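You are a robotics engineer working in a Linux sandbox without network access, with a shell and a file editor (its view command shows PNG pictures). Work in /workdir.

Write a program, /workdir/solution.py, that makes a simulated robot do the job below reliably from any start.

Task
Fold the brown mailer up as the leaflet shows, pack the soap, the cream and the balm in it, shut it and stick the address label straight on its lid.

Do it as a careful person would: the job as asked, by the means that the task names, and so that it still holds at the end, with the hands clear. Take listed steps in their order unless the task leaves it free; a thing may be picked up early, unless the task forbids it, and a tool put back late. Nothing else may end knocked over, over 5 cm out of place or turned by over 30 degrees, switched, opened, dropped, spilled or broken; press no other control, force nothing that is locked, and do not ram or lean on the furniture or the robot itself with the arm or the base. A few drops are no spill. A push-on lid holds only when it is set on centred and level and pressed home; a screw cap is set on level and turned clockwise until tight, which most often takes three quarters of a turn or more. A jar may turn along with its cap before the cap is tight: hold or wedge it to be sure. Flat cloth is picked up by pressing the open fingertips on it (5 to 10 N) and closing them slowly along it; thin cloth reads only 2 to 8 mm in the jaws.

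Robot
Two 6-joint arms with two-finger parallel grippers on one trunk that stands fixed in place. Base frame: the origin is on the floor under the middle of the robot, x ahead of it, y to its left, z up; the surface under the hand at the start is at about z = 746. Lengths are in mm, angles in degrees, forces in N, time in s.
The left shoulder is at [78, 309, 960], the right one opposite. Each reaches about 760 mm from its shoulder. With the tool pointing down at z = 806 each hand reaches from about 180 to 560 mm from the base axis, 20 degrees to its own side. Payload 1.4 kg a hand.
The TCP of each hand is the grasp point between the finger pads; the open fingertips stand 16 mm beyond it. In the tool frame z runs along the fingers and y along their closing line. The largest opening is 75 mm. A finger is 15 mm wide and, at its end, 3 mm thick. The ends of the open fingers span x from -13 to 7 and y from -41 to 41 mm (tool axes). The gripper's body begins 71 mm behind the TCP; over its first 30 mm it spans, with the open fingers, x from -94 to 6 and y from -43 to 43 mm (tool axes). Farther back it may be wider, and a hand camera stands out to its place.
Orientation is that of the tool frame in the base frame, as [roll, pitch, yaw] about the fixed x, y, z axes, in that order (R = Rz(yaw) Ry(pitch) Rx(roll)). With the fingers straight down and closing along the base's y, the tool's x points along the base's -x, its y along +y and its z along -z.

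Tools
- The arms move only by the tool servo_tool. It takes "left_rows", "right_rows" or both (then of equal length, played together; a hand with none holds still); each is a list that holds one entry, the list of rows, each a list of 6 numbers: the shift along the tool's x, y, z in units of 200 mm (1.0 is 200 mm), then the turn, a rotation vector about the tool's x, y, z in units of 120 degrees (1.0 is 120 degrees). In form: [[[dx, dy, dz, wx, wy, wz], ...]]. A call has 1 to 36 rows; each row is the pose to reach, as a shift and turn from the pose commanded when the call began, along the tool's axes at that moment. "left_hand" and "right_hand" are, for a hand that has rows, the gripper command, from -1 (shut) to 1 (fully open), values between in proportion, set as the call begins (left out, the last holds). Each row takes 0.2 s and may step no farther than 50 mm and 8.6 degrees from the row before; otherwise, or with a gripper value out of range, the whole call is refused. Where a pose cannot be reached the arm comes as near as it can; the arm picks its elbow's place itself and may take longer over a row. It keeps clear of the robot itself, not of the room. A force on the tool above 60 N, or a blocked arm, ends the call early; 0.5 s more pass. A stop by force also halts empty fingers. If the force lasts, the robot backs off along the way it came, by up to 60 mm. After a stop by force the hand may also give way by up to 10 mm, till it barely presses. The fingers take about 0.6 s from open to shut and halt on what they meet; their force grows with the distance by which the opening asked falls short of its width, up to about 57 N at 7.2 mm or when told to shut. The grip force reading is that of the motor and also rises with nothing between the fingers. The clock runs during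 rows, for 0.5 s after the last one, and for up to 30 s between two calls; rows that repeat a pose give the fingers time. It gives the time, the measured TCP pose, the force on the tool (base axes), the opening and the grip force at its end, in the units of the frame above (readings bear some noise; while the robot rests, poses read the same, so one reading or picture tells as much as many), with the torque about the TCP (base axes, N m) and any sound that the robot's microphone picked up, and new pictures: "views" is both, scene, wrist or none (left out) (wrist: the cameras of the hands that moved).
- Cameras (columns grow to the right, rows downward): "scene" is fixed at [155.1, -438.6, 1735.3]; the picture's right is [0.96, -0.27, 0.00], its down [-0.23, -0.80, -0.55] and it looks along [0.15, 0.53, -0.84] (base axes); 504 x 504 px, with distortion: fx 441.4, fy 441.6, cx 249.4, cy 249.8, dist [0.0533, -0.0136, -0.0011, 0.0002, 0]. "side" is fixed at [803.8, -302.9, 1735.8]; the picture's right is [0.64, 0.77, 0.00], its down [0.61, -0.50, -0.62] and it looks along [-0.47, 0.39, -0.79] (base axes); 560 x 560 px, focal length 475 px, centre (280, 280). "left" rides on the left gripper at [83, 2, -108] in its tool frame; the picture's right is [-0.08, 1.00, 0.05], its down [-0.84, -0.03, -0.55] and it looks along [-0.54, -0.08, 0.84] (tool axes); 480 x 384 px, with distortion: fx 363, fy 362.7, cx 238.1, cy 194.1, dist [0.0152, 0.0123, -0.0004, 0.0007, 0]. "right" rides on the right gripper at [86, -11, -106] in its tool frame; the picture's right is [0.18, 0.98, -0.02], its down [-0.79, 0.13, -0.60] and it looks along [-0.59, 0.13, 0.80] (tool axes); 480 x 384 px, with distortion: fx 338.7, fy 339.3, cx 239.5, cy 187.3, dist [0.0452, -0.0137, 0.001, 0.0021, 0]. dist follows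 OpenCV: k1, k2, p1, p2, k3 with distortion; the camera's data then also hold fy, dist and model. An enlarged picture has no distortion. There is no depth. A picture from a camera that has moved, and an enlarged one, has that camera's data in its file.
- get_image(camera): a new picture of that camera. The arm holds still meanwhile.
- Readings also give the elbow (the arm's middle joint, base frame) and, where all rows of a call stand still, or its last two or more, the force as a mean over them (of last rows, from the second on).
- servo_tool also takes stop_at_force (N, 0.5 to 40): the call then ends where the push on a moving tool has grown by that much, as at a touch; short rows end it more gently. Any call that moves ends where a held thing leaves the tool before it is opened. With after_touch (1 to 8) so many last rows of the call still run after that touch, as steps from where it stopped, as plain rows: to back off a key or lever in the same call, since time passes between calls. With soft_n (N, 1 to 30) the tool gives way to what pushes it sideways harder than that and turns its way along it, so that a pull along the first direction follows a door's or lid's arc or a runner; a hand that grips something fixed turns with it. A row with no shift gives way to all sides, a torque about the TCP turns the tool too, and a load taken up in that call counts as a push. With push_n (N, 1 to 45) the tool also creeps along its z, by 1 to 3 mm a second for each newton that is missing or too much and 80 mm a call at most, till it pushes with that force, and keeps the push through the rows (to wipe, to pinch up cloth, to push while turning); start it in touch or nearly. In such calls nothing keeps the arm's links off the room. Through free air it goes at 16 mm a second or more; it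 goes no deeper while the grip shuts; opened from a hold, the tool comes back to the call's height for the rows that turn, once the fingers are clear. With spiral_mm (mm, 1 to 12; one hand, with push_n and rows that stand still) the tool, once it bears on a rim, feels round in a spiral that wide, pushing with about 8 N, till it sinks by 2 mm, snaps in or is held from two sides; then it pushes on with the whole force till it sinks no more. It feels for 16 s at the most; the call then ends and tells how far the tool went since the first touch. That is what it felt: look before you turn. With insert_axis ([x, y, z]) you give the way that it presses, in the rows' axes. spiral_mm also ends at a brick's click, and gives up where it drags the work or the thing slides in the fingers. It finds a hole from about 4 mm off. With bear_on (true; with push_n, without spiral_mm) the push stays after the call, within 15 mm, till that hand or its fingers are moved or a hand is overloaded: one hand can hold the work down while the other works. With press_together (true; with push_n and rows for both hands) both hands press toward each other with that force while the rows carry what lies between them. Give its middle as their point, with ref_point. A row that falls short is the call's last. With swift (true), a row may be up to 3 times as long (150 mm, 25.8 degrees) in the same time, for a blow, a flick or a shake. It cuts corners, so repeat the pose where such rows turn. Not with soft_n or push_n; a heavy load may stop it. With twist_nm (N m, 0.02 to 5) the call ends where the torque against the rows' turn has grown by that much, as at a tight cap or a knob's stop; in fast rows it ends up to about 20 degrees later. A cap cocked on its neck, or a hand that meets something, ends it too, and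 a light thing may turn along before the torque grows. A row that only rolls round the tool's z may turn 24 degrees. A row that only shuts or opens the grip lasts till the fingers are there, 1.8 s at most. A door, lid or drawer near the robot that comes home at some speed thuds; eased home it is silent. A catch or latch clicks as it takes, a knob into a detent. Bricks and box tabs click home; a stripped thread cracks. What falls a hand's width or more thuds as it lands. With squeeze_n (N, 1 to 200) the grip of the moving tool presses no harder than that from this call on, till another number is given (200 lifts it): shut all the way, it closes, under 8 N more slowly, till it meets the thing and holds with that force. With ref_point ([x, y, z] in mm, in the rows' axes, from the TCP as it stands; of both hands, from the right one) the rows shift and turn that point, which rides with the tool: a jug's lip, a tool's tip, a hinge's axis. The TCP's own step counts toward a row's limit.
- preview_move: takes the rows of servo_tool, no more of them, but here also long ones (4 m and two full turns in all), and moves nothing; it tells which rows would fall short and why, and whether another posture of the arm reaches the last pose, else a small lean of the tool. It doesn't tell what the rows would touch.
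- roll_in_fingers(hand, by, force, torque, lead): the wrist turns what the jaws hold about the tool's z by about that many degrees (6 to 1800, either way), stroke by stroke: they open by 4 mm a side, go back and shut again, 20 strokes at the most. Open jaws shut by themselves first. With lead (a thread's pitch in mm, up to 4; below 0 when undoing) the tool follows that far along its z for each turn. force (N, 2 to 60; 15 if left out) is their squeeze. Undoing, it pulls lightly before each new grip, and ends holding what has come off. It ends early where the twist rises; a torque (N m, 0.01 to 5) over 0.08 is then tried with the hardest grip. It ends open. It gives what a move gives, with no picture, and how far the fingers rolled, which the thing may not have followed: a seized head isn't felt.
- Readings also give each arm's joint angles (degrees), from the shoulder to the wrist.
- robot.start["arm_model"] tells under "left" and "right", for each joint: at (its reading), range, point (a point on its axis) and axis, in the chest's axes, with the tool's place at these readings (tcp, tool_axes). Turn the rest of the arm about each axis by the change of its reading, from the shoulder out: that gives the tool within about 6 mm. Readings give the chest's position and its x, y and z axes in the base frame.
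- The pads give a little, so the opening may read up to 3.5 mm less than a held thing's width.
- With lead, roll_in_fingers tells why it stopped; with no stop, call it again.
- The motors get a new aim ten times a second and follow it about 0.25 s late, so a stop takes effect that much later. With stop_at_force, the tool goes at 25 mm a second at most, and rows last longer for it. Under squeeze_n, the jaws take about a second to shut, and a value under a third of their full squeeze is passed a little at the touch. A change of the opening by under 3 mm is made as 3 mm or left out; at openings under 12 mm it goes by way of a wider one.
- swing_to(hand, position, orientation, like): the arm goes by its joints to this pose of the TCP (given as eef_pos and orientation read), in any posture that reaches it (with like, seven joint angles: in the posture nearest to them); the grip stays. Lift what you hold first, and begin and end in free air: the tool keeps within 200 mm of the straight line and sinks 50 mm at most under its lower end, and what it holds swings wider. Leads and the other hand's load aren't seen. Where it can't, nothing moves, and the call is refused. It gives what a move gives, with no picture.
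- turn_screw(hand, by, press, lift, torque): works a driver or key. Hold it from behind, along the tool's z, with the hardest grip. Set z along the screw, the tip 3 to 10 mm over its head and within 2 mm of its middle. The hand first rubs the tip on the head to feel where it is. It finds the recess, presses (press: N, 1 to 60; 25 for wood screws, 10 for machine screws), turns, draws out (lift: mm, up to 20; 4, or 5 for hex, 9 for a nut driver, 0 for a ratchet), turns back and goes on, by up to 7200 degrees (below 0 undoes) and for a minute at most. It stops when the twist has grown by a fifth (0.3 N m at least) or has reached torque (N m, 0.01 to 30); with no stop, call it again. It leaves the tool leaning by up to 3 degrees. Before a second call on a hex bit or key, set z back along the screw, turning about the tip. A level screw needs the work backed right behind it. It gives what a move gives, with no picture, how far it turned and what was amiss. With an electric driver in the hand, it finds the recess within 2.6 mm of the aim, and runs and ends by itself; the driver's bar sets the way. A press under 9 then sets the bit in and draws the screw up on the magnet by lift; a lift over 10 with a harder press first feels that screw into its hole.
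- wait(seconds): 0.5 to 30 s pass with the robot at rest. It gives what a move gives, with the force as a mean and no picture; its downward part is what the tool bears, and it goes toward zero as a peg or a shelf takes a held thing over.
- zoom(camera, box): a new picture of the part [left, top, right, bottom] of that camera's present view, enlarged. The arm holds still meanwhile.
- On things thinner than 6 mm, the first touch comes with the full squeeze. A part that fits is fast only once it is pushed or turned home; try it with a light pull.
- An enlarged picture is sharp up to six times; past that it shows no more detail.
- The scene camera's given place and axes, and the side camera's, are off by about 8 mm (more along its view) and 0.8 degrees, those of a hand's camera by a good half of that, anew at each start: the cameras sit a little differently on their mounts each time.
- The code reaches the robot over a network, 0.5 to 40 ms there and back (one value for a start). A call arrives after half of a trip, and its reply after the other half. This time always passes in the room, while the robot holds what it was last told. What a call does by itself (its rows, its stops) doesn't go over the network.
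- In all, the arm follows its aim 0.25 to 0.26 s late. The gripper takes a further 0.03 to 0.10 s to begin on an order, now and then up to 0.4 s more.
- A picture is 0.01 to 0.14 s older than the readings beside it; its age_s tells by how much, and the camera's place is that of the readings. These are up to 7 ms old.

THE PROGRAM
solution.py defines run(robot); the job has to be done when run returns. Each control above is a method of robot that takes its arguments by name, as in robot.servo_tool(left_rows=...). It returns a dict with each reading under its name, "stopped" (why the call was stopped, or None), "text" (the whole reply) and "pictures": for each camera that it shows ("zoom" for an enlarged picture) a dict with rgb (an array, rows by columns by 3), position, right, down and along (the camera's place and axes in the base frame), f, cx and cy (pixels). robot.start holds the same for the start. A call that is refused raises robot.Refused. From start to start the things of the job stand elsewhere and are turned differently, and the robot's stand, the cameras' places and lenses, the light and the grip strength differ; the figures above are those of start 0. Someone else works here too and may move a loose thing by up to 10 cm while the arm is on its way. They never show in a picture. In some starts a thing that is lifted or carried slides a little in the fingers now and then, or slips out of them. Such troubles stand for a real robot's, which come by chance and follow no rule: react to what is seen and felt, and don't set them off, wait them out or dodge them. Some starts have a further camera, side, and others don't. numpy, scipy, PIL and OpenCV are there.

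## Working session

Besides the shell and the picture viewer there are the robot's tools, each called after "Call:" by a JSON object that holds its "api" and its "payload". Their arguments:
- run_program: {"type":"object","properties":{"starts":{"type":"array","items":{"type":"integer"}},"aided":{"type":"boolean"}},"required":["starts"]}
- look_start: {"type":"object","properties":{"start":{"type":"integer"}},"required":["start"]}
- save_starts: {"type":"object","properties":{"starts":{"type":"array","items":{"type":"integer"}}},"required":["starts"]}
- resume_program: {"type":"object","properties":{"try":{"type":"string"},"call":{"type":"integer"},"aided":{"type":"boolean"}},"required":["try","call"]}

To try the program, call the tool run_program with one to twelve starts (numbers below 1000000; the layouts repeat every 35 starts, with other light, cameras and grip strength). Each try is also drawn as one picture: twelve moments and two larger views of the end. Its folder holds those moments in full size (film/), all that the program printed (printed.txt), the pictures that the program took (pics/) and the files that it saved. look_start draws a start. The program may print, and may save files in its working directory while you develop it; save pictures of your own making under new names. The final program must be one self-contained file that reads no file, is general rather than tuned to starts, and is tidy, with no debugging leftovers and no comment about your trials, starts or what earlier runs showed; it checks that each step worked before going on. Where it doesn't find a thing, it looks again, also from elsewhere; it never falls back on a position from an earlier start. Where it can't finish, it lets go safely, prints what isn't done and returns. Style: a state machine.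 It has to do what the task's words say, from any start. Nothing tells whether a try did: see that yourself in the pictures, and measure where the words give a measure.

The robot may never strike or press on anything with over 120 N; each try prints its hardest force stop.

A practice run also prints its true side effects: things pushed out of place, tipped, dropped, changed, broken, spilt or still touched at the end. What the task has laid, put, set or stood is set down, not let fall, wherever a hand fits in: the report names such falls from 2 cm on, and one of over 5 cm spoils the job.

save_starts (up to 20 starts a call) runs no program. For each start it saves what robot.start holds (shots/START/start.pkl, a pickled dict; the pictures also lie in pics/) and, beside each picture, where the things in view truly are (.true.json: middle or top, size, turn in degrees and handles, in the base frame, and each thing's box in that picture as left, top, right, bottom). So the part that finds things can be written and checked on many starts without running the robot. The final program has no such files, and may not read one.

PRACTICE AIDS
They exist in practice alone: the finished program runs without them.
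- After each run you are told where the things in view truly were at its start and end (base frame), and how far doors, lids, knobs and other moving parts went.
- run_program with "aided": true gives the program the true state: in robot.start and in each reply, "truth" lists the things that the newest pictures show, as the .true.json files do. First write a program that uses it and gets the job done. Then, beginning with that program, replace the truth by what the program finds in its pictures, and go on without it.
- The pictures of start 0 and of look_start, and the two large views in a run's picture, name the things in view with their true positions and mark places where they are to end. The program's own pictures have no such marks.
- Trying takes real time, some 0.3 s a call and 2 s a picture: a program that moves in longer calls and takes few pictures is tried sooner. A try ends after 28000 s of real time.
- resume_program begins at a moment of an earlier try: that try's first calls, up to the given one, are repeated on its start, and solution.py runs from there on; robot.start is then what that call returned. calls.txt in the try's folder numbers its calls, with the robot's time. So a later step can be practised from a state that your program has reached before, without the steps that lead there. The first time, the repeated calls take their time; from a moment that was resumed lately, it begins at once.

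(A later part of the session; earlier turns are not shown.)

```bash
cd /workdir; python3 - <<'E'
s=open('src/a_kin.py').read()
s+='''
    def posture(self, poses):
        """Closed-form joint angles for many tool poses, with the places of elbow, forearm end and wrist."""
        base, shoulder, elbow, fore, pivot, _ = self.points
        upper, lower = np.linalg.norm(elbow - shoulder), np.linalg.norm(fore - elbow)
        centre = pivot + self.axes[4] * ((fore - pivot) @ self.axes[4])
        bend = math.degrees(math.acos((elbow - shoulder) @ (fore - elbow) / upper / lower)) - self.at[2]
        x, z = poses[..., :3, 0], poses[..., :3, 2]
        wrist = poses[..., :3, :3] @ apply(inv(self.tool), centre) + poses[..., :3, 3]
        out = unit((wrist - base) * vec(1, 1, 0))
        side = np.cross(EZ, out)
        lean = (z * side).sum(-1)
        link = unit(z - lean[..., None] * side)
        end = wrist - np.linalg.norm(centre - fore) * link
        root = base + out * np.hypot(*(shoulder - base)[:2]) + EZ * (shoulder - base)[2]
        far = np.linalg.norm(end - root, axis=-1)
        lift = (np.arctan2(((end - root) * out).sum(-1), (end - root)[..., 2])
                - np.arccos(np.clip((upper ** 2 + far ** 2 - lower ** 2) / (2 * upper * far), -1, 1)))
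        fold = np.degrees(np.arccos(np.clip((far ** 2 - upper ** 2 - lower ** 2) / (2 * upper * lower), -1, 1)))
        fold = np.where(fold > 8, fold - bend, -90)
        pitch = np.degrees(np.arctan2((link * out).sum(-1), link[..., 2]))
        rest = np.cross(side, link)
        roll = np.arctan2((x * np.cross(z, rest)).sum(-1), (x * rest).sum(-1))
        mirror = self.axes[0, 2]
        q = np.stack([mirror * np.degrees(np.arctan2(out[..., 1], out[..., 0])), np.degrees(lift), fold,
                      wrap(pitch - np.degrees(lift) - fold), 90 - mirror * np.degrees(np.arcsin(lean)),
                      mirror * np.degrees(roll)], -1)
        knee = root + upper * (np.sin(lift)[..., None] * out + np.cos(lift)[..., None] * EZ)
        return q, np.stack([root, knee, end, wrist, wrist - 62 * rest], -2)

    def margin(self, q):
        return np.minimum(q - self.low, self.high - q).min(-1)
'''
open('src/a_kin.py','w').write(s)
E
cat > src/c_rig.py <<'E'
from b_card import *  # DEV


# ---------------------------------------------------------------- the arms
# The work frame has the base's axes, with z = 0 on the table top.

TIP = vec(0, 0, 16)
FRICTION = vec(0.15, 0.39, 0.18, 0.14, 0.24, 0.23)
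BACKLASH = 0.13
# Errors of an arm: joint zeros, joint scales, sag of the wrist, stand, camera mount.
ERROR_MEAN = np.r_[0, 0.6, 0.4, 0, 0, 0, -0.2, 0, -0.4, 0, -0.2, 0, 0.4, 0.1, 0.2, 0.13,
                   0, 0, 0, 0, -0.9, 0, np.zeros(6)]
ERROR_SIGMA = np.r_[1.2, 1.2, 1.2, 2.5, 2.5, 2.5, 0.3, 0.8, 0.6, 0.7, 0.5, 0.2, 0.3, 0.3, 0.1, 0.1,
                    20, 20, 12, 0.4, 0.5, 1.0, 5, 4, 5, 0.4, 0.4, 0.4]
# Half the thickness of the shut fingers along the tool's z.
FINGER_Z, FINGER_HALF = vec(-63, -53, -12, 16), vec(23.3, 23.3, 6.3, 1.9)


class Failure(Exception):
    """A step that cannot be finished."""


def tool_pose(tip, pointing, front):
    """Tool pose with the fingertips at tip, the fingers along pointing and the camera toward front."""
    z = unit(np.asarray(pointing, float))
    y = unit(np.cross(z, front))
    return tip_pose(tip, np.c_[np.cross(y, z), y, z])


def tip_pose(tip, r):
    return frame(r, np.asarray(tip, float) - r @ TIP)


def shifted(t, d):
    return frame(t[:3, :3], t[:3, 3] + d)


def reading(reply, hand):
    turn = Rotation.from_euler("xyz", reply[hand + "_orientation"], degrees=True)
    return frame(turn.as_matrix(), reply[hand + "_eef_pos"])


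class Arm:
    """One arm: what it reads, what it was last told, and where its tool truly is."""

    def __init__(self, start, hand, table):
        self.hand, self.chain = hand, Chain(start, hand)
        self.stand = frame(p=(0, 0, -table))
        self.errors = ERROR_MEAN.copy()
        self.aim = reading(start, hand)
        self.mount = inv(self.aim) @ View(start["pictures"][hand]).pose
        self.way = np.zeros(6)
        self.sights, self.outline = [], None
        self.q, self.slack = self.chain.at, 0.0
        self.read(start)
        self.wanted = self.q

    def read(self, reply):
        seed = np.array(reply[self.hand + "_joint angles"], float)[JOINTS]
        q = self.chain.solve(reading(reply, self.hand), seed)[0]
        self.slack = np.clip(self.slack + (q[0] - self.q[0]) / BACKLASH, -1, 1)
        self.q = q
        self.opening = reply[self.hand + "_grip_width"]
        self.force = np.array(reply.get(self.hand + "_mean force", reply[self.hand + "_contact_force"]), float)

    def true_pose(self, q, slack, errors=None):
        e = self.errors if errors is None else errors
        tool, points, axes = self.chain.links(q)
        load = (np.cross(apply(tool, vec(-44, 0, -115)) - points[3:5], -0.011 * EZ) * axes[3:5]).sum(1)
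        dq = e[:6] + e[6:12] * (q - vec(20, 50, 70, 45, 90, 0)) / 100
        dq[0] -= BACKLASH * slack
        dq[3:5] += e[12:14] * load + e[14:16] * np.tanh(load / 0.1)
        foot = frame(rotvec(e[19:22]), e[16:19] + points[0]) @ frame(p=-points[0])
        return self.stand @ foot @ self.chain.links(q + dq)[0]

    @property
    def pose(self):
        return self.true_pose(self.q, self.slack)

    @property
    def tip(self):
        return apply(self.pose, TIP)

    @property
    def goal(self):
        return self.true_pose(self.wanted, self.way[0])

    def eye(self, errors=None):
        e = self.errors if errors is None else errors
        return self.mount @ frame(rotvec(e[25:28]), e[22:25])

    def posture(self, poses):
        """Nearly exact joint readings for many true tool poses, and the places of the arm's joints."""
        foot = self.stand @ frame(rotvec(self.errors[19:22]), self.errors[16:19] + self.chain.points[0])
        foot = foot @ frame(p=-self.chain.points[0])
        q, joints = self.chain.posture(inv(foot) @ np.asarray(poses))
        return q - self.errors[:6], apply(foot, joints)

    def joints(self, pose, slack=0.0):
        exact = self.posture(pose)[0]
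        q = np.clip(exact, self.chain.low, self.chain.high)
        for _ in range(2):
            q = q + wrap(exact - self.posture(self.true_pose(q, slack))[0])
        return q

    def rows(self, path):
        """Rows for true tool poses, each led a little so that the joints' friction is made up for."""
        aims = []
        for pose in path:
            q = self.joints(pose, self.way[0])
            if self.chain.margin(q) < -3:
                raise Failure(f"the {self.hand} hand cannot reach its next pose")
            way = np.clip(self.way + (q - self.wanted) / 0.12, -1, 1)
            q[0] += BACKLASH * (way[0] - self.way[0])
            self.wanted, self.way = q, way
            aims.append(self.chain.links(np.clip(q + FRICTION * way, self.chain.low + 1, self.chain.high - 1))[0])
        back, self.aim = inv(self.aim), aims[-1]
        return [[float(v) for v in np.r_[d[:3, 3] / 200, logrot(d[:3, :3]) / 120]] for d in (back @ a for a in aims)]

    def restart(self):
        """After a call that ended early the command lies where the tool is."""
        self.aim, self.wanted, self.way = self.chain.links(self.q)[0], self.q, np.zeros(6)

    def view(self, picture):
        """The hand camera's picture, with its true pose and with the fingers masked."""
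        view = View(picture)
        view.pose = self.pose @ self.eye()
        for s in (1, -1):
            for rim in ([(7, 16), (-7, 16), (7, -12), (-34, -12)], [(7, -12), (-34, -12), (7, -66), (-96, -50)]):
                corners = [(x, s * (self.opening / 2 + k * np.interp(z - 13 * (z < -20), FINGER_Z, FINGER_HALF)), z)
                           for x, z in rim for k in (0, 1)] + [(7, s * (self.opening / 2 + 23.3), -53)] * (rim[0][1] < 0)
                hull = cv2.convexHull(np.round(view.project(np.array(corners), self.eye())).astype(np.int32))
                cv2.fillConvexPoly(view.free, hull, 0)
        body = [(x, y, z) for x in (7, -96) for y in (-62, 62) for z in (-60, -80)]
        cv2.fillConvexPoly(view.free, cv2.convexHull(view.project(np.array(body), self.eye()).astype(np.int32)), 0)
        view.free = cv2.erode(view.free, np.ones((7, 7) if self.outline else (31, 31)))
        return view

    def trace_fingers(self, views):
        """Find the outline of the shut fingers in pictures with different backgrounds."""
        view = views[0]
        light = cv2.GaussianBlur(np.median([v.layers[..., 0] for v in views], axis=0), (0, 0), 0.8)
        z = np.r_[np.arange(12, -10, -2.0), np.arange(-16, -48, -3.0)]
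        half = np.interp(z, FINGER_Z, FINGER_HALF)
        places = np.vstack([np.c_[0 * z + 6.3, s * half, z] for s in (1, -1)] + [[6.1, 0, 15.6]] * 6)
        outward = np.vstack([np.tile(s * EY, (len(z), 1)) for s in (1, -1)] + [unit(EX + EZ)] * 6)
        px = view.project(places, self.mount)
        across = unit(view.project(places + outward, self.mount) - px)
        shifts = np.stack(np.meshgrid(np.arange(-30, 31), np.arange(-30, 31)), -1).reshape(-1, 1, 2)
        contrast = sample(light, px + shifts + 2 * across) - sample(light, px + shifts - 2 * across)
        px = px + shifts[np.argmax(contrast.sum(1))]
        offsets = np.arange(-9, 9.1, 0.5)
        rise = np.gradient(np.exp(sample(light, px[:, None] + offsets[:, None] * across[:, None])), axis=1)
        offset, _ = peaks(offsets, rise / rise.max(), 8)
        self.outline = (view, places, across, px + offset[:, None] * across)

    def calibrate(self):
        """Fit the arm's errors to the camera poses that were measured against the blank."""
        def residual(e):
            parts = [root @ gap(seen, inv(place) @ self.true_pose(q, slack, e) @ self.eye(e))
                     for q, slack, place, seen, root in self.sights]
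            if self.outline:
                view, places, across, found = self.outline
                parts.append(((view.project(places, self.eye(e)) - found) * across).sum(1) / 3)
            return np.concatenate(parts + [(e - ERROR_MEAN) / ERROR_SIGMA])

        count = 6 * len(self.sights)
        for _ in range(2):
            r = residual(self.errors)
            jac = np.stack([(residual(self.errors + d) - r) / 0.01 for d in 0.01 * np.eye(len(ERROR_MEAN))], 1)
            w = np.ones(len(r))
            for _ in range(8):
                step = -np.linalg.solve(jac.T @ (jac * w[:, None]), jac.T @ (w * r))
                misfit = ((r + jac @ step)[:count].reshape(-1, 6) ** 2).mean(1)
                w[:count] = np.repeat(1 / (1 + misfit / 3), 6)
            self.errors = self.errors + step
        return misfit


def steps_between(a, b, shift, turn):
    d = gap(a, b)
    return max(1, math.ceil(np.linalg.norm(d[:3]) / shift), math.ceil(np.linalg.norm(d[3:]) / turn))


def through(start, poses, speed):
    """Row poses along straight lines through the given poses, at about speed mm/s."""
    path = []
    for a, b in zip([start] + list(poses), poses):
        n = steps_between(a, b, min(0.2 * speed, 42), 7.0)
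        at_tip = frame(p=TIP)
        path += [blend(a @ at_tip, b @ at_tip, (i + 1) / n) @ inv(at_tip) for i in range(n)]
    return path


class Rig:
    """Both arms and the cameras, moved and read in the work frame."""

    def __init__(self, robot):
        self.robot = robot
        start = robot.start
        self.table = start["chest position"][2] - 210
        self.arms = {h: Arm(start, h, self.table) for h in HANDS}
        self.fixed = {c: View(p) for c, p in start["pictures"].items() if c not in HANDS}
        for view in self.fixed.values():
            view.pose = shifted(view.pose, -self.table * EZ)
        self.heard = ""

    def call(self, tool, **args):
        reply = getattr(self.robot, tool)(**args)
        if "left_eef_pos" in reply:
            for arm in self.arms.values():
                arm.read(reply)
        self.heard += " ".join(str(v) for k, v in reply.items() if "sound" in k or "heard" in k)
        trace(self, tool, args, reply)  # TRACE
        return reply

    def play(self, paths, grips=None, **options):
        """Run row poses for one or both hands. Returns False where the call ended early."""
        count = max(len(p) for p in paths.values())
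        paths = {h: p + p[-1:] * (count - len(p)) for h, p in paths.items()}
        for first in range(0, count, 36):
            args = {h + "_rows": [self.arms[h].rows(p[first:first + 36])] for h, p in paths.items()}
            for h, width in (grips or {}).items():
                args[h + "_hand"] = float(np.clip(width / 37.5 - 1, -1, 1))
            reply = self.call("servo_tool", **args, **options)
            short = any("out of reach" in key for key in reply)
            for h in paths:
                if reply["stopped"] or short:
                    self.arms[h].restart()
                elif abs(self.arms[h].way[0]) == 1:
                    self.arms[h].slack = self.arms[h].way[0]
            if reply["stopped"] or short:
                return False
        return True

    def line(self, hand, poses, speed=100, grip=None, **options):
        path = through(self.arms[hand].goal, poses, speed)
        return self.play({hand: path}, None if grip is None else {hand: grip}, **options)

    def grip(self, hand, width, rows=3, **options):
        return self.play({hand: [self.arms[hand].goal] * rows}, {hand: width}, **options)

    def sweep(self, hand, a, b):
        """Row poses from a to b: the fingertips go straight while the wrist turns the way its joints allow."""
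        arm = self.arms[hand]
        qa, qb = arm.joints(a), arm.joints(b)
        pa, pb = apply(a, TIP), apply(b, TIP)
        n = steps_between(a, b, 40, 7.0)
        while True:
            path = [tip_pose(pa + s * (pb - pa), arm.true_pose(qa + s * (qb - qa), 0.0)[:3, :3])
                    for s in np.arange(1, n + 1) / n]
            if arm.chain.margin(arm.posture(path)[0]).min() < 1:
                path = [arm.true_pose(qa + s * (qb - qa), 0.0) for s in np.arange(1, n + 1) / n]
            if all(steps_between(p, q, 44, 7.6) == 1 for p, q in zip([a] + path, path)):
                return path
            n += 1 + n // 10

    def picture(self, camera):
        picture = self.call("get_image", camera=camera)["pictures"][camera]
        if camera in HANDS:
            return self.arms[camera].view(picture)
        view = View(picture)
        view.pose = self.fixed[camera].pose
        return view

    def close_up(self, camera, points):
        """An enlarged picture from a fixed camera that takes in these points."""
        whole = self.fixed[camera]
        px = whole.project(points, whole.pose)
        size = np.array(whole.rgb.shape[1::-1])
        half = np.clip(0.5 * np.ptp(px, axis=0).max() + 6, size.min() / 12, size.min() / 2)
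        middle = np.clip(0.5 * (px.min(0) + px.max(0)), half, size - half)
        box = [int(round(v)) for v in np.r_[middle - half, middle + half]]
        view = View(self.call("zoom", camera=camera, box=box)["pictures"]["zoom"])
        view.pose = whole.pose
        return view
E
cat > src/d_plan.py <<'E'
from c_rig import *  # DEV


# ---------------------------------------------------------------- room to move

def hand_spheres(opening):
    """Spheres (x, y, z, radius) in tool axes that fill the gripper and its camera."""
    spheres = []
    for z in (14, 9, 3, -4, -12, -21, -31, -42, -53):
        r = np.interp(z, FINGER_Z, FINGER_HALF) / 2
        back = np.interp(z, (-53, -46, -33, 16), (-95, -73, -53, -6))
        for x in np.linspace(6.5 - r, back + 1.3 * r, 2 + int((6.5 - back) / (8 + 2 * r))):
            spheres += [(x, s * (opening / 2 + r), z, r + 0.5) for s in (1, -1)]
    reach = max(39, opening / 2 + 24) - 11
    spheres += [(x, y, -74, 14) for x in np.linspace(-4, -85, 4) for y in np.linspace(-reach, reach, 4)]
    spheres += [(-44, 0, z, 30) for z in (-105, -135)] + [(-80, 0, -98, 17), (84, 0, -120, 21)]
    spheres += [(x, 0, -120, 9) for x in (-5, 15, 35, 55)]
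    return np.array(spheres, float)


LINK_BLEND = np.array([np.eye(5)[i] * (1 - s) + np.eye(5)[i + 1] * s for i in (0, 1) for s in np.arange(0, 1, 0.2)]
                      + list(np.eye(5)[2:]))
LINK_RADII = vec(48, 38, 38, 38, 48, 52, 42, 38, 38, 38, 44, 38, 42)


def body_spheres(arm, poses, opening=0.0):
    """Centres (pose, sphere, 3) and radii of the whole arm at these tool poses, and its joints' margins."""
    poses = np.asarray(poses)
    q, joints = arm.posture(poses)
    hand = hand_spheres(opening)
    centres = hand[:, :3] @ np.swapaxes(poses[..., :3, :3], -1, -2) + poses[..., None, :3, 3]
    return np.concatenate([centres, LINK_BLEND @ joints], -2), np.r_[hand[:, 3], LINK_RADII], arm.chain.margin(q)


def box_distance(points, place, half):
    d = np.abs(apply(inv(place), points)) - half
    return np.linalg.norm(np.maximum(d, 0), axis=-1) + np.minimum(d.max(-1), 0)


def sphere_gap(a, ra, b, rb):
    """Least gap between two sets of spheres; leading axes broadcast."""
    a, b = a.astype(np.float32), b.astype(np.float32)
    d2 = (a * a).sum(-1)[..., :, None] + (b * b).sum(-1)[..., None, :] - 2 * a @ np.swapaxes(b, -1, -2)
    return (np.sqrt(np.maximum(d2, 0)) - (ra[:, None] + rb).astype(np.float32)).min((-1, -2))


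def card_distance(points, place, angles, skip=()):
    """Distance of points from the mailer's panels, each taken as its bounding plate."""
    best = np.full(points.shape[:-1], 1e3)
    for name, t in folded(angles).items():
        if name not in skip:
            low, high = PANELS[name].outline.min(0), PANELS[name].outline.max(0)
            middle = place @ t @ frame(p=(*(low + high) / 2, MID))
            best = np.minimum(best, box_distance(points, middle, vec(*(high - low) / 2, MID)))
    return best


def leaning(heading, tilt, spin):
    """Tool axes with the wrist leant by tilt toward heading and the camera toward about spin (degrees)."""
    return rot(rot(EZ, heading) @ EY, tilt) @ rot(EZ, spin + 180) @ DOWN
E
cat > src/e_survey.py <<'E'
from d_plan import *  # DEV


# ---------------------------------------------------------------- the bench

def other(hand):
    return HANDS[1 - HANDS.index(hand)]


class Bench:
    """What is known of the table, and the moves that any step may use."""

    def __init__(self, robot):
        self.rig = Rig(robot)
        self.arms = self.rig.arms
        self.place = None
        self.angles = {}
        self.obstacles = {}

    def room(self, hand, poses, opening=0.0, floor=0.0, card=True):
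        """Per pose, the least room (mm) to the table, the things on it, the other arm and the joints' ends."""
        centres, radii, margin = body_spheres(self.arms[hand], poses, opening)
        mate = self.arms[other(hand)]
        theirs, their_radii, _ = body_spheres(mate, mate.pose, mate.opening)
        free = centres[..., 2] - floor
        for place, half in self.obstacles.values():
            free = np.minimum(free, box_distance(centres, place, half))
        if card and self.place is not None:
            free = np.minimum(free, card_distance(centres, self.place, self.angles))
        return np.minimum(np.minimum((free - radii).min(-1), 6 * margin),
                          sphere_gap(centres, radii, theirs, their_radii) - 8)

    def route(self, hand, target, opening):
        """Row poses through free air to the target; it goes over or round what is in the way."""
        arm = self.arms[hand]
        start = arm.goal
        need = min(12.0, self.room(hand, [start, target], opening).min() - 1.5)
        home = apply(arm.stand, arm.chain.points[0]) * vec(1, 1.15, 0) + 240 * EX
        best = (-1e9, None)
        for height, draw in ((0, 0), (50, 0), (100, 0), (160, 0), (100, 0.5), (220, 0), (160, 1), (250, 0.5),
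                             (290, 0), (250, 1)):
            stops = [start] + [shifted(p, EZ * max(0, height - apply(p, TIP)[2])) for p in (start, target)] + [target]
            if draw:
                stops[2:2] = [shifted(p, draw * (home - p[:3, 3]) * vec(1, 1, 0)) for p in stops[1:3]]
            stops = [start] + [self.within_reach(hand, p) for p in stops[1:-1]] + [target]
            path = [p for a, b in zip(stops, stops[1:]) if np.abs(gap(a, b)).max() > 0.05
                    for p in self.rig.sweep(hand, a, b)] or [target]
            fine = [blend(a, b, s) for a, b in zip([start] + path, path) for s in (0.25, 0.5, 0.75, 1)]
            room = self.room(hand, fine, opening).min()
            if room >= need:
                return path
            if room > best[0]:
                best = (room, path)
        if best[0] < min(need, 0) - 3:
            raise Failure(f"there is no free way for the {hand} hand")
        return best[1]

    def within_reach(self, hand, pose):
        arm = self.arms[hand]
        for _ in range(6):
            q = arm.posture(pose)[0]
            if q[2] > 0:
                break
            pose = shifted(pose, 25 * unit((apply(arm.stand, arm.chain.points[0]) - pose[:3, 3]) * vec(1, 1, 0)))
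        if arm.chain.margin(q) > 3:
            return pose
        return arm.true_pose(np.clip(q, arm.chain.low + 3, arm.chain.high - 3), 0.0)

    def go(self, hand, target, grip=None, then=(), speed=60):
        """Travel to the target, then on along straight lines through the poses in then."""
        opening = max(self.arms[hand].opening, grip or 0)
        for _ in range(3):
            path = self.route(hand, target, opening)
            if then:
                path += [target] + through(target, then, speed)
            if self.rig.play({hand: path}, None if grip is None else {hand: grip}):
                return
        raise Failure(f"the {hand} hand was stopped on its way")

    def rest_pose(self, hand):
        return self.arms[hand].true_pose(vec(-35, -8, 112, 68, 90, 0), 0.0)

    def park(self, *hands):
        self.rig.play({h: self.route(h, self.rest_pose(h), self.arms[h].opening) for h in hands},
                      {h: 0 for h in hands})

    def find_blank(self):
        """Place the flat blank by the fixed cameras, and those cameras by the blank."""
        found = {}
        for camera in self.rig.fixed:
            view = self.rig.picture(camera)
            ahead = placed(400, 0, 0)
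            place, _ = search_blank(view, inv(ahead) @ view.pose, (200, 300), np.arange(-180, 180, 3), 5)
            place = ahead @ place
            view = self.rig.close_up(camera, apply(place, cut_edges({})[0] * 1.08))
            place = place @ search_blank(view, inv(place) @ view.pose, (24, 24), np.arange(-4, 4.1), 2)[0]
            seen, _, good, share = fit_camera(view, inv(place) @ view.pose, {}, [25, 25, 15, 1, 1, 2],
                                              [6, 4, 3, 2, 1.5, 1.2])
            note("blank", camera, good, share, place[:2, 3])  # TRACE
            if good > 130 and share > 0.35:
                found[camera] = (good, place, seen)
        if not found:
            return False
        self.place = max(found.values(), key=lambda f: f[0])[1]
        for camera, (_, _, seen) in found.items():
            self.rig.fixed[camera].pose = self.place @ seen
        self.trusted = list(found)
        return True

    def sight_blank(self, hand, view, wide):
        """Measure the hand camera's pose against the flat blank and keep it for the arm's calibration."""
        arm = self.arms[hand]
        pose = inv(self.place) @ view.pose
        if wide:
            pose = inv(search_blank(view, pose, (70, 70), np.arange(-10.5, 10.6, 1.5), 3)[0]) @ pose
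        seen, info, good, share = fit_camera(view, pose, {}, [30, 30, 30, 5, 5, 5], [8, 6, 4, 3, 2, 1.5, 1.2])
        note("sight", hand, good, share, gap(inv(self.place) @ arm.pose, seen @ inv(arm.eye())))  # TRACE
        if good < 60 or share < 0.62:
            return not wide and self.sight_blank(hand, view, True)
        spread = 3 * np.linalg.inv(info + 1e-6 * np.eye(6)) + np.diag([0.3] * 3 + [0.05] * 3) ** 2
        arm.sights.append((arm.q, arm.slack, self.place, seen, np.linalg.cholesky(np.linalg.inv(spread)).T))
        return True

    def calibrate(self, hand):
        """Look at the blank from many sides, to learn where this hand truly is."""
        arm, s = self.arms[hand], SIGN[hand]
        views = []
        for x, y, z, heading, tilt, spin in (
                (-20, 90, 190, 0, 0, 180), (0, 110, 140, 90, 20, 120), (30, 130, 100, 90, 10, 75),
                (60, 120, 80, 80, 40, 170), (-30, 150, 80, 90, 50, 215), (-20, 60, 90, 100, 40, 270),
                (-50, 0, 110, 180, 35, 260), (20, -40, 120, 0, 0, 225), (-60, -70, 100, 270, 15, 170),
                (-60, 40, 90, 190, 40, 90), (110, 60, 110, 180, 25, 100), (60, 40, 100, 20, 20, 165),
                (-80, 80, 75, 0, 15, 190)):
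            tip = self.place[:3, 3] + vec(x, s * y, z)
            options = [tip_pose(tip, leaning(s * heading, tilt * k, s * (180 + (spin - 180) * k)))
                       for k in (1, 0.85, 0.7, 0.5, 0.3)] + [tip_pose(tip, leaning(s * 150, 25, s * 170))]
            usable = np.flatnonzero(self.room(hand, options) > 20)
            if not len(usable):
                continue
            self.go(hand, options[usable[0]])
            views.append(self.rig.picture(hand))
            if len(views) in (3, 8):
                arm.trace_fingers(views)
            if self.sight_blank(hand, views[-1], len(arm.sights) < 5):
                misfit = arm.calibrate()
        if len(arm.sights) < 6 or np.median(misfit) > 4:
            raise Failure(f"the {hand} hand's camera does not make out the blank")
        note("calibrated", hand, misfit, arm.errors)  # TRACE
E
cat > src/z_dev.py <<'E'

# ---------------------------------------------------------------- development only
import pickle, base64, zlib, time, traceback
np.set_printoptions(precision=1, suppress=True, linewidth=250)
DEV = dict(calls=0, log=[], notes=[], truth=None, clock=0)
def note(*a):
    DEV['notes'].append('[%d %.0fs] ' % (DEV['calls'], DEV['clock']) + ' '.join('%.2f' % x if isinstance(x, float) else str(x) for x in a))
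def trace(rig, tool, args, reply):
    DEV['calls'] += 1
    DEV['clock'] = reply.get('clock', DEV['clock'])
    if 'truth' in reply: DEV['truth'] = reply['truth']
    odd = {k: v for k, v in reply.items() if v and not any(w in k for w in ('text', 'clock', '_eef', '_orient', 'force', '_torque', '_grip', 'joint', 'elbow', 'chest', 'truth', 'pictures'))}
    if odd and tool not in ('zoom',): note('!!', odd)
    job = DEV.get('job')
    DEV['log'].append(dict(n=DEV['calls'], tool=tool, reply=reply, pose={h: a.pose for h, a in rig.arms.items()}, goal={h: a.goal for h, a in rig.arms.items()},
        eye={h: a.eye() for h, a in rig.arms.items()}, q={h: (a.q, a.slack, a.opening) for h, a in rig.arms.items()}, fixed={c: v.pose for c, v in rig.fixed.items()},
        place=getattr(job, 'place', None), angles=dict(getattr(job, 'angles', {})), wall=time.time()))
def tr(*names):
    out = []
    for t in DEV['truth'] or []:
        n = t['name'].replace('brown mailer ', '').replace(' wall', '').replace('left ', 'L').replace('right ', 'R')
        if 'now' in t and 'mailer' in t['name'] and (abs(t['now']) > 1 or n in names): out.append('%s=%.0f' % (n, t['now']))
        if n == 'brown mailer': out.append('box%s yaw%.0f tilt%s' % ([int(v) for v in t['centre']], t['yaw'] + 90, t['tilt']))
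    return 'TRUE ' + ' '.join(out)
def _freeze(o):
    if isinstance(o, View):
        return ('@View', {k: (v.shape if k == 'rgb' else v) for k, v in o.__dict__.items() if k not in ('layers', 'free')})
    if isinstance(o, dict): return {k: _freeze(v) for k, v in o.items()}
    if isinstance(o, (list, tuple)): return type(o)(_freeze(v) for v in o)
    if globals().get(type(o).__name__) is type(o) and hasattr(o, '__dict__'):
        return ('@' + type(o).__name__, {k: _freeze(v) for k, v in o.__dict__.items() if k != 'robot'})
    return o
def _thaw(o):
    if isinstance(o, tuple) and len(o) == 2 and isinstance(o[0], str) and o[0][0] == '@':
        c = globals()[o[0][1:]]; x = c.__new__(c); x.__dict__.update({k: _thaw(v) for k, v in o[1].items()})
        if c is View: x.rgb = np.zeros(x.rgb, np.uint8)
        return x
    if isinstance(o, dict): return {k: _thaw(v) for k, v in o.items()}
    if isinstance(o, (list, tuple)): return type(o)(_thaw(v) for v in o)
    return o
def checkpoint(job, name):
    pickle.dump((DEV['calls'], _freeze(job.__dict__)), open('ck_%d.pkl' % DEV['calls'], 'wb'))
    note('== CHECKPOINT', name, tr())
def revive(cls, robot):
    if not CHECKPOINT:
        job = cls(robot)
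    else:
        DEV['calls'], d = pickle.loads(zlib.decompress(base64.b64decode(CHECKPOINT)))
        job = cls.__new__(cls); job.__dict__.update(_thaw(d)); job.rig.robot = robot
    DEV['job'] = job
    return job
def snap(job, size=190, cams=('scene', 'side'), at=(30, 0, 40)):
    for c in cams:
        if c in job.rig.fixed: job.rig.close_up(c, apply(job.place, np.array(at) + size * np.r_[np.eye(3)[:2], -np.eye(3)[:2]]))
def run(robot):
    t = time.time()
    try:
        main(robot)
    except Exception:
        note(traceback.format_exc()); print(traceback.format_exc()[-500:])
    note('wall %.0f cpu %.0f' % (time.time() - t, time.process_time()))
    open('notes.txt', 'w').write('\n'.join(DEV['notes']) + '\n')
    pickle.dump(DEV['log'], open('log.pkl', 'wb'))
E
cat > tools/build.py <<'E'
"""build.py exp/NAME.py [checkpoint.pkl] -> solution.py (development build)"""
import sys,glob,base64,zlib
parts=[open(f).read() for f in sorted(glob.glob('/workdir/src/[a-z]_*.py'))]
s='\n'.join(l for p in parts for l in p.split('\n') if not l.endswith('# DEV'))
ck=base64.b64encode(zlib.compress(open(sys.argv[2],'rb').read())).decode() if len(sys.argv)>2 else ''
s+='\nCHECKPOINT = %r\n'%ck+open(sys.argv[1]).read()
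compile(s,'solution.py','exec')
open('/workdir/solution.py','w').write(s)
E
cat > exp/e1.py <<'E'
def main(robot):
    job=revive(Bench,robot)
    job.park(*HANDS)
    job.find_blank()
    for h in HANDS:
        job.calibrate(h); job.park(h)
    checkpoint(job,'calibrated')
    for h in HANDS:
        s=SIGN[h]; arm=job.arms[h]
        for p,R in (((0,0,3),leaning(0,0,180)),((-90,s*60,3),leaning(s*120,40,s*200)),((20,s*200,3),leaning(s*90,50,s*180)),((170,0,3),leaning(180,20,s*100))):
            P=apply(job.place,p)
            job.go(h,tip_pose(P+25*EZ,R),then=[tip_pose(P+6*EZ,R)])
            a=gap(arm.goal,arm.pose)
            job.rig.line(h,[tip_pose(P-6*EZ,R)],40)
            note(h,'track',a,'touch',arm.tip-P,arm.force)
            job.rig.line(h,[tip_pose(P+30*EZ,R)])
        job.park(h)
E
cat > tools/mock.py <<'E'
"""dry run of solution.py with an ideal fake robot (no physics); pictures are those of the start"""
import sys,pickle,os,numpy as np
from scipy.spatial.transform import Rotation
g={'__name__':'sol'}; exec(compile(open('/workdir/solution.py').read(),'solution.py','exec'),g)
class R:
    Refused=RuntimeError
    def __init__(s,n):
        s.start=pickle.load(open(f'/workdir/shots/{n}/start.pkl','rb')); s.r={k:v for k,v in s.start.items() if k not in('pictures','arm_model')}; s.r['pictures']={}; s.first=True
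    def servo_tool(s,**k):
        job=g['DEV']['job']; n=0
        for h,a in job.arms.items():
            if s.first: s.r[h+'_grip_width']=a.opening
            if h+'_rows' in k:
                rows=np.array(k[h+'_rows'][0]); n=len(rows); assert n<=36
                rows=np.r_[np.zeros((1,6)),rows]; m=3 if k.get('swift') else 1
                assert np.linalg.norm(np.diff(rows[:,:3],axis=0),axis=1).max()*200<=50*m,'step'
                Q=Rotation.from_rotvec(rows[:,3:]*120,degrees=True); assert np.degrees((Q[:-1].inv()*Q[1:]).magnitude().max())<=8.6*m,'turn'
            s.r[h+'_eef_pos']=list(a.aim[:3,3]); s.r[h+'_orientation']=list(Rotation.from_matrix(a.aim[:3,:3]).as_euler('xyz',degrees=True))
            s.r[h+'_joint angles']=list(np.insert(a.wanted,2,0))
            if h+'_hand' in k: s.r[h+'_grip_width']=37.5*(k[h+'_hand']+1)
        s.first=False; s.r['clock']+=.2*n+.55
        return dict(s.r)
    def wait(s,seconds): return dict(s.r)
    def get_image(s,camera): return dict(stopped=None,pictures={camera:s.start['pictures'][camera]})
    def zoom(s,camera,box): return dict(stopped=None,pictures={'zoom':s.start['pictures'][camera]})
os.makedirs('/tmp/mock',exist_ok=True); os.chdir('/tmp/mock')
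g['MOCK']=True
g['run'](R(int(sys.argv[1]) if len(sys.argv)>1 else 0)); print(open('notes.txt').read())
E
python3 tools/build.py exp/e1.py && python3 tools/mock.py | cut -c1-150 | tail -22
```

```text
[15 14s] sight left 10 0.06 [  4.9 -10.9   0.1   0.8   1.8  -6.3]
[17 16s] sight left 9 0.07 [10.2 68.5  4.2  1.1 -0.  -9.1]
[19 18s] sight left 14 0.06 [-40.2  36.2 -19.2   3.1  -2.  -10.9]
[21 20s] sight left 15 0.08 [-67.6  27.2  -9.6   3.2  -3.6 -10.6]
[23 22s] sight left 12 0.06 [-17.   47.7   6.3   3.3   0.9  10.8]
[25 25s] sight left 18 0.07 [-33.9  66.3  -1.9   2.2  -1.4  -1.3]
[27 27s] sight left 16 0.12 [-24.4 -23.3  16.8   2.    1.7  -6.7]
[29 30s] sight left 13 0.08 [-24.2  58.   21.8   2.8  -0.3  -4.5]
[31 31s] sight left 10 0.11 [ 66.4 -28.7   0.1  -1.4   3.1   2.5]
[31 31s] Traceback (most recent call last):
  File "solution.py", line 999, in run
    main(robot)
    ~~~~^^^^^^^
  File "solution.py", line 1012, in main
    job.calibrate(h); job.park(h)
    ~~~~~~~~~~~~~^^^
  File "solution.py", line 939, in calibrate
    raise Failure(f"the {hand} hand's camera does not make out the blank")
sol.Failure: the left hand's camera does not make out the blank

[31 31s] wall 4 cpu 5
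```

Call:
{"api": "run_program", "payload": {"starts": [31], "aided": true}}

```text
start 31: the program ran to its end; ended at 85 s after 65 calls; force stops 0; side effects: none; picture: runs/006_start31/film.png
truly, at the start (base frame, mm): brown mailer middle [376.0, -38.0, 746.0], turned -91.0 degrees; soap middle [579.0, 367.0, 759.0], turned -118.0 degrees; brown mailer inside top [380.0, -38.0, 747.0], turned -91.0 degrees; cream middle [484.0, 358.0, 760.0], turned 49.0 degrees; balm middle [420.0, 368.0, 759.0], turned -140.0 degrees; address label middle [374.0, -398.0, 819.0], turned -81.0 degrees; label feeder middle [399.0, -394.0, 782.0], turned -81.0 degrees; teal t-shirt middle [297.0, -599.0, 781.0], its own corners (two of the hem, then the upper outer ends) [[291.0, -678.0, 746.0], [285.0, -605.0, 746.0], [393.0, -556.0, 745.0], [210.0, -647.0, 745.0]], the middle of its top edge [315.0, -516.0, 749.0], 19% lying open; brown mailer right inner wall middle [374.0, -237.0, 746.0], turned to 0.0 degrees (shut 90.0, open 0.0); brown mailer right wall top middle [374.0, -203.0, 746.0], turned to 0.0 degrees (shut 90.0, open 0.0); washcloth middle [508.0, -575.0, 766.0], its own corners [[493.0, -622.0, 747.0], [571.0, -539.0, 747.0], [474.0, -552.0, 784.0], [410.0, -638.0, 747.0]], 28% lying open; brown mailer right front ear middle [288.0, -157.0, 746.0], turned to -0.0 degrees (shut 90.0, open 0.0); brown mailer right outer wall middle [375.0, -168.0, 746.0], turned to -0.0 degrees (shut 90.0, open 0.0); order board middle [484.0, 379.0, 747.0], turned -88.0 degrees; brown mailer right back ear middle [462.0, -159.0, 746.0], turned to 0.0 degrees (shut 90.0, open 0.0); left drawer of the table middle [431.0, 290.0, 649.0], slid to 0.0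 (shut 0.0, open 310.0)
truly, at the end (base frame, mm): brown mailer middle [376.0, -38.0, 746.0], turned -91.0 degrees; soap middle [579.0, 367.0, 759.0], turned -118.0 degrees; brown mailer inside top [380.0, -38.0, 747.0], turned -91.0 degrees; cream middle [484.0, 358.0, 760.0], turned 49.0 degrees; balm middle [420.0, 368.0, 759.0], turned -140.0 degrees; address label middle [374.0, -398.0, 819.0], turned -81.0 degrees; brown mailer left front ear middle [291.0, 83.0, 746.0], turned to -0.0 degrees (shut 90.0, open 0.0); brown mailer front wall middle [289.0, -37.0, 746.0], turned to 0.0 degrees (shut 90.0, open 0.0); brown mailer left outer wall middle [378.0, 92.0, 746.0], turned to 0.0 degrees (shut 90.0, open 0.0); brown mailer left wall top middle [378.0, 127.0, 746.0], turned to -0.0 degrees (shut 90.0, open 0.0); brown mailer left inner wall middle [379.0, 161.0, 746.0], turned to -0.0 degrees (shut 90.0, open 0.0); brown mailer left back ear middle [464.0, 81.0, 746.0], turned to 0.0 degrees (shut 90.0, open 0.0); brown mailer right front ear middle [288.0, -157.0, 746.0], turned to 0.0 degrees (shut 90.0, open 0.0); brown mailer back wall middle [465.0, -39.0, 746.0], turned to -0.0 degrees (shut 90.0, open 0.0); brown mailer right outer wall middle [375.0, -168.0, 746.0], turned to 0.0 degrees (shut 90.0, open 0.0); brown mailer right wall top middle [374.0, -203.0, 746.0], turned to -0.0 degrees (shut 90.0, open 0.0)
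truly, parts that move: brown mailer right inner wall turns from 90 (shut) to 0 (open) degrees: 0 at the start, 0 to 0 on the way, 0 at the end; brown mailer right wall top turns from 90 (shut) to 0 (open) degrees: 0 at the start, 0 to 0 on the way, -0 at the end; brown mailer right front ear turns from 90 (shut) to 0 (open) degrees: -0 at the start, -0 to -0 on the way, 0 at the end; brown mailer right outer wall turns from 90 (shut) to 0 (open) degrees: -0 at the start, -0 to -0 on the way, 0 at the end; brown mailer right back ear turns from 90 (shut) to 0 (open) degrees: 0 at the start, 0 to 0 on the way, 0 at the end; left drawer of the table slides from 0 (shut) to 310 (open) mm: 0 at the start, 0 to 0 on the way, 0 at the end; brown mailer left inner wall turns from 90 (shut) to 0 (open) degrees: 0 at the start, 0 to 0 on the way, -0 at the end; right drawer of the table slides from 0 (shut) to 310 (open) mm: 0 at the start, 0 to 0 on the way, 0 at the end
Traceback (most recent call last):
  File "solution.py", line 999, in run
    main(robot)
    ~~~~^^^^^^^
  File "solution.py", line 1018, in main
    job.go(h,tip_pose(P+25*EZ,R),then=[tip_pose(P+6*EZ,R)])
    ~~~~~~^^^^^^^^^^^^^^^^^^^^^^^^^^^^^^^^^^^^^^^^^^^^^^^^^
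  File "solution.py", line 870, in go
    raise Failure(f"the {hand} hand was stopped on its way")
<run_path>.Failure: the left hand was stopped on its way
```

```bash
cd /workdir; cat > tools/last <<'E'
#!/bin/bash
ls -d /workdir/runs/* | sort | tail -1
E
chmod +x tools/last; cat $(tools/last)/notes.txt
```

```text
[3 2s] blank scene 308 0.78 [383. -47.]
[5 2s] blank side 370 0.94 [371. -33.]
[7 6s] sight left 155 0.91 [-5.8 -2.3  3.9 -1.4 -0.9  4.4]
[9 9s] sight left 144 0.82 [-2.8  1.5 -0.6  0.1 -0.3  0.1]
[11 11s] sight left 126 0.93 [-2.   0.6 -0.9 -0.1 -0.3  0.3]
[13 15s] sight left 155 0.91 [-0.7  1.1  0.2 -0.1  0.2 -0.2]
[15 17s] sight left 190 0.89 [ 0.8  0.4  1.8  0.  -0.  -0.1]
[17 19s] sight left 87 0.87 [ 0.5  0.7 -0.5  0.2  0.2  0.1]
[19 22s] sight left 175 0.93 [-0.3 -0.6  0.   0.1  0.   0.1]
[21 24s] sight left 116 0.93 [-0.7 -0.5  0.4  0.  -0.1  0. ]
[23 26s] sight left 120 0.88 [-0.2 -0.1 -2.   0.   0.1 -0.3]
[25 29s] sight left 139 0.94 [ 1.5  0.8 -0.9 -0.3  0.  -0. ]
[27 31s] sight left 123 0.84 [ 1.3  2.   0.3 -0.1 -0.1  0.3]
[29 34s] sight left 145 0.94 [ 0.2  1.3  0.6 -0.1  0.2 -0.2]
[31 37s] sight left 90 0.95 [ 1.3 -0.2  0.5  0.1  0.   0.1]
[31 37s] calibrated left [0.4 0.3 1.1 0.7 0.2 0.4 0.2 0.6 3.1 1.  4.6 0.3 0.7] [ -0.6   1.2   0.3  -2.   -1.    3.3  -0.2   0.4   0.   -0.1  -0.   -0.1   0.4   0.    0.2   0.1 -14.9   5.    6.5   0.2  -1.3   0.4  -3.6  -1.2   1.    0.2   0.3  -0.1]
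[34 42s] sight right 165 0.95 [-4.4 -2.9  4.7 -2.1  0.7  2.8]
[36 45s] sight right 227 0.94 [ 2.7 -1.1 -4.4 -0.   0.1 -0.3]
[38 47s] sight right 177 0.96 [ 0.3 -1.1 -0.   0.5 -0.4 -0.1]
[40 51s] sight right 171 0.91 [-2.6 -1.5 -2.2  0.   0.3 -0. ]
[42 53s] sight right 196 0.92 [ 1.9  1.1 -0.4 -0.2 -0.3 -0.1]
[44 56s] sight right 102 0.96 [ 0.1  0.4 -0.  -0.1 -0.2 -0. ]
[46 58s] sight right 204 0.92 [-0.3  0.4 -1.  -0.2 -0.  -0.2]
[48 60s] sight right 195 0.89 [ 0.4  1.   0.3 -0.3 -0.1  0. ]
[50 62s] sight right 191 0.91 [-0.2 -0.2 -1.  -0.4  0.3 -0.1]
[52 66s] sight right 169 0.92 [ 0.5 -0.3 -0.7 -0.   0.1  0.1]
[54 68s] sight right 112 0.88 [ 1.  -1.4  0.5  0.2 -0.  -0.2]
[56 71s] sight right 156 0.94 [-0.6 -0.6  0.4  0.  -0.   0.2]
[58 73s] sight right 99 1.00 [ 0.4  0.3 -0.2 -0.4  0.3  0. ]
[58 73s] calibrated right [1.5 1.3 1.5 0.7 0.2 0.1 0.4 0.6 0.7 0.3 1.7 0.7 0.2] [ 0.8  0.4  0.4  1.7  2.  -1.6 -0.3  0.2 -0.2 -0.3 -0.4 -0.1  0.3  0.2  0.1  0.1  7.   3.5  4.1  0.4 -0.5  0.5 -0.7 -6.5 -2.6 -0.2 -0.4 -0.1]
[59 75s] == CHECKPOINT calibrated TRUE box[376, -38, 746] yaw-1 tilt0
[61 80s] left track [ 0.1 -0.7  0.  -0.   0.2 -0.1] touch [-0.2 -1.2 -0.6] [-0.6  1.6  2.5]
[63 83s] !! {'left hand out of reach, approached as far as the arm can': "row 7 (row 7: the arm would meet the robot's body; short by 9.0 mm and 3.0 degrees)"}
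[64 84s] !! {'left hand out of reach, approached as far as the arm can': "row 1 (row 1: the arm would meet the robot's body; short by 11.0 mm and 4.0 degrees)"}
[65 85s] !! {'left hand out of reach, approached as far as the arm can': "row 1 (row 1: the arm would meet the robot's body; short by 10.0 mm and 4.0 degrees)"}
[65 85s] Traceback (most recent call last):
  File "solution.py", line 999, in run
    main(robot)
    ~~~~^^^^^^^
  File "solution.py", line 1018, in main
    job.go(h,tip_pose(P+25*EZ,R),then=[tip_pose(P+6*EZ,R)])
    ~~~~~~^^^^^^^^^^^^^^^^^^^^^^^^^^^^^^^^^^^^^^^^^^^^^^^^^
  File "solution.py", line 870, in go
    raise Failure(f"the {hand} hand was stopped on its way")
<run_path>.Failure: the left hand was stopped on its way

[65 85s] wall 76 cpu 10
```

```bash
cd /workdir; cat > tools/t8.py <<'E'
from dev import *
L=pickle.load(open('runs/006_start31/log.pkl','rb'))
print(L[-1]['pose']['left'],L[-1]['reply']['left_joint angles'],L[-1]['reply']['left_elbow'],apply(L[-1]['pose']['left'],[84,0,-120]))
ims=[]
for st,c in ((0,'side'),(2,'scene'),(5,'scene')):
    s=pickle.load(open(f'shots/{st}/start.pkl','rb')); v=View(s['pictures'][c]); im=cv2.resize((255*(v.rgb/255)**.6).astype(np.uint8),None,fx=1.2,fy=1.2)
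    for z in (853,823):
        px=v.project(np.array([(135,400,z),(-100,400,z),(-100,-400,z),(135,-400,z)]),v.pose)*1.2
        cv2.polylines(im,[px.astype(np.int32)],True,(0,255,0))
    ims.append(im)
sheet(ims,3,'view/a.png')
E
python3 tools/t8.py
```

```text
[[ -0.93  -0.22   0.3  285.76]
 [ -0.35   0.78  -0.52  30.66]
 [ -0.12  -0.59  -0.8   41.18]
 [  0.     0.     0.     1.  ]] [37.5, 22.9, 0.0, 140.7, -17.0, 76.2, 57.0] [157.0, 225.1, 1203.1] [172.16  63.19 127.75]
```

View /workdir/view/a.png

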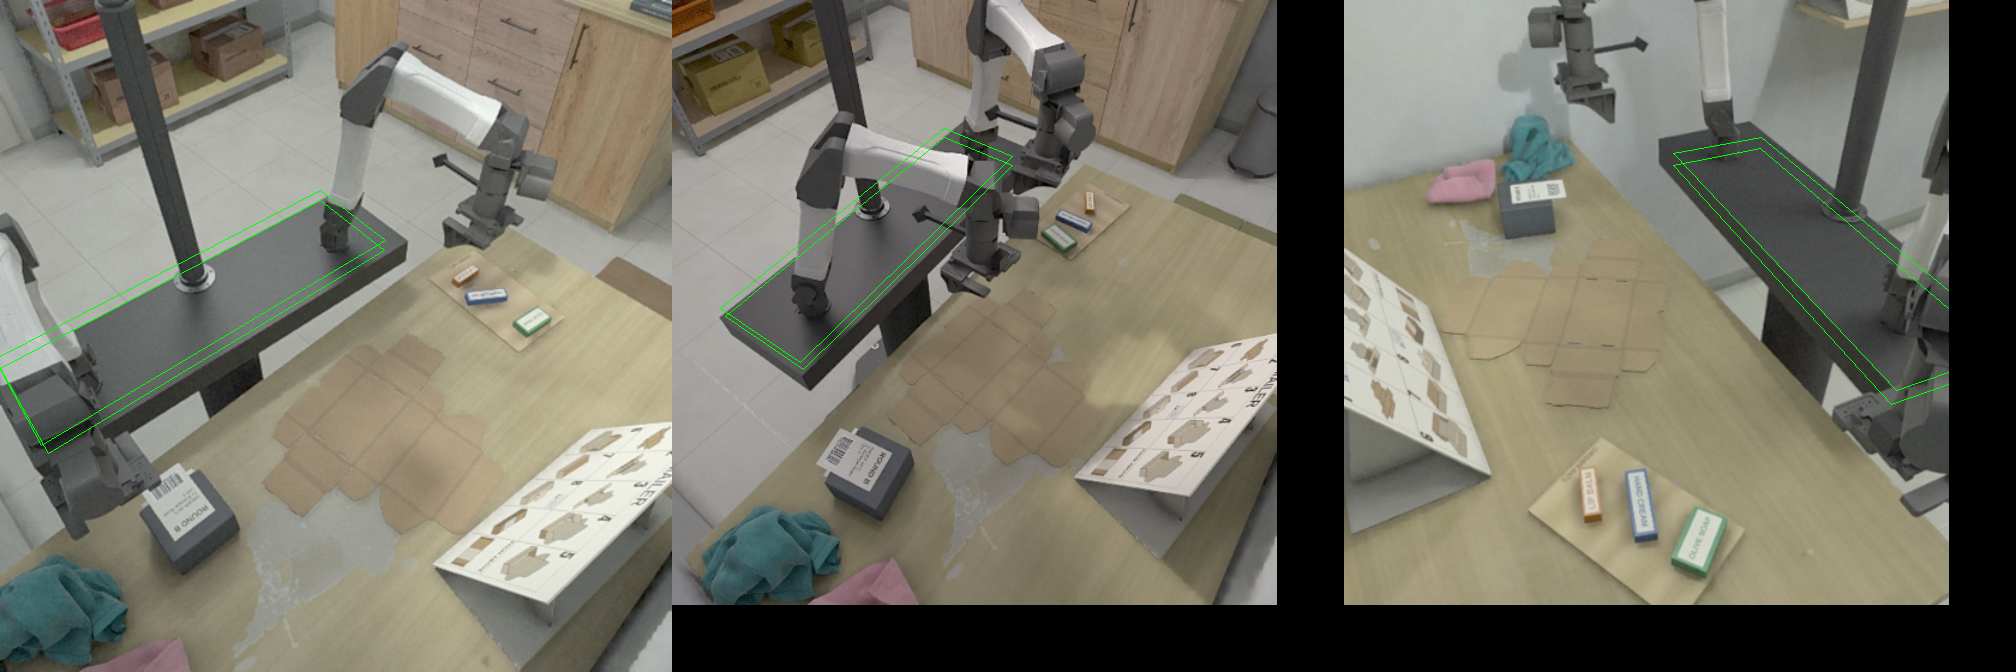

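```bash
cd /workdir; cat > tools/t8.py <<'E'
from dev import *
def V(st,c): return View(pickle.load(open(f'shots/{st}/start.pkl','rb'))['pictures'][c])
def tri(*obs):
    A=np.zeros((3,3));b=np.zeros(3)
    for v,px,m in obs:
        d=unit(v.rays(px,v.pose))*[1,m,1]; o=v.pose[:3,3]*[1,m,1]; P=np.eye(3)-np.outer(d,d); A+=P; b+=P@o
    return np.linalg.solve(A,b)
a,b,c,d=V(0,'side'),V(2,'scene'),V(5,'scene'),V(0,'scene')
print(tri((a,vec(408,241)/1.2,1),(b,vec(806-672,377)/1.2,-1),(c,vec(1659-1344,139)/1.2,-1),(d,vec(168,167),1)))
print(tri((a,vec(405,261)/1.2,1),(b,vec(810-672,390)/1.2,-1),(c,vec(1659-1344,163)/1.2,-1)))
print('leaflet',tri((a,vec(434,567)/1.2,1),(d,vec(423,274),1)),tri((a,vec(552,603)/1.2,1),(d,vec(520,202),1)), d.on_plane(vec(346,159),d.pose,748))
for i in range(35):
    s=pickle.load(open(f'shots/{i}/start.pkl','rb')); print(s['chest position'][2],end=' ')
E
python3 tools/t8.py
```

```text
[174.19 421.53 874.38]
[171.98 423.29 815.52]
leaflet [701.18 -25.29 813.31] [ 840.06  -18.24 1029.72] [707.94 426.67 748.  ]
959.8 960.0 960.1 960.0 960.0 960.0 960.0 959.9 960.0 960.1 960.0 960.1 960.0 959.9 960.0 959.8 960.1 960.1 959.9 960.0 960.1 960.0 960.3 960.1 959.9 959.9 960.0 959.9 959.9 960.0 960.0 960.1 959.9 959.9 960.0 
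```

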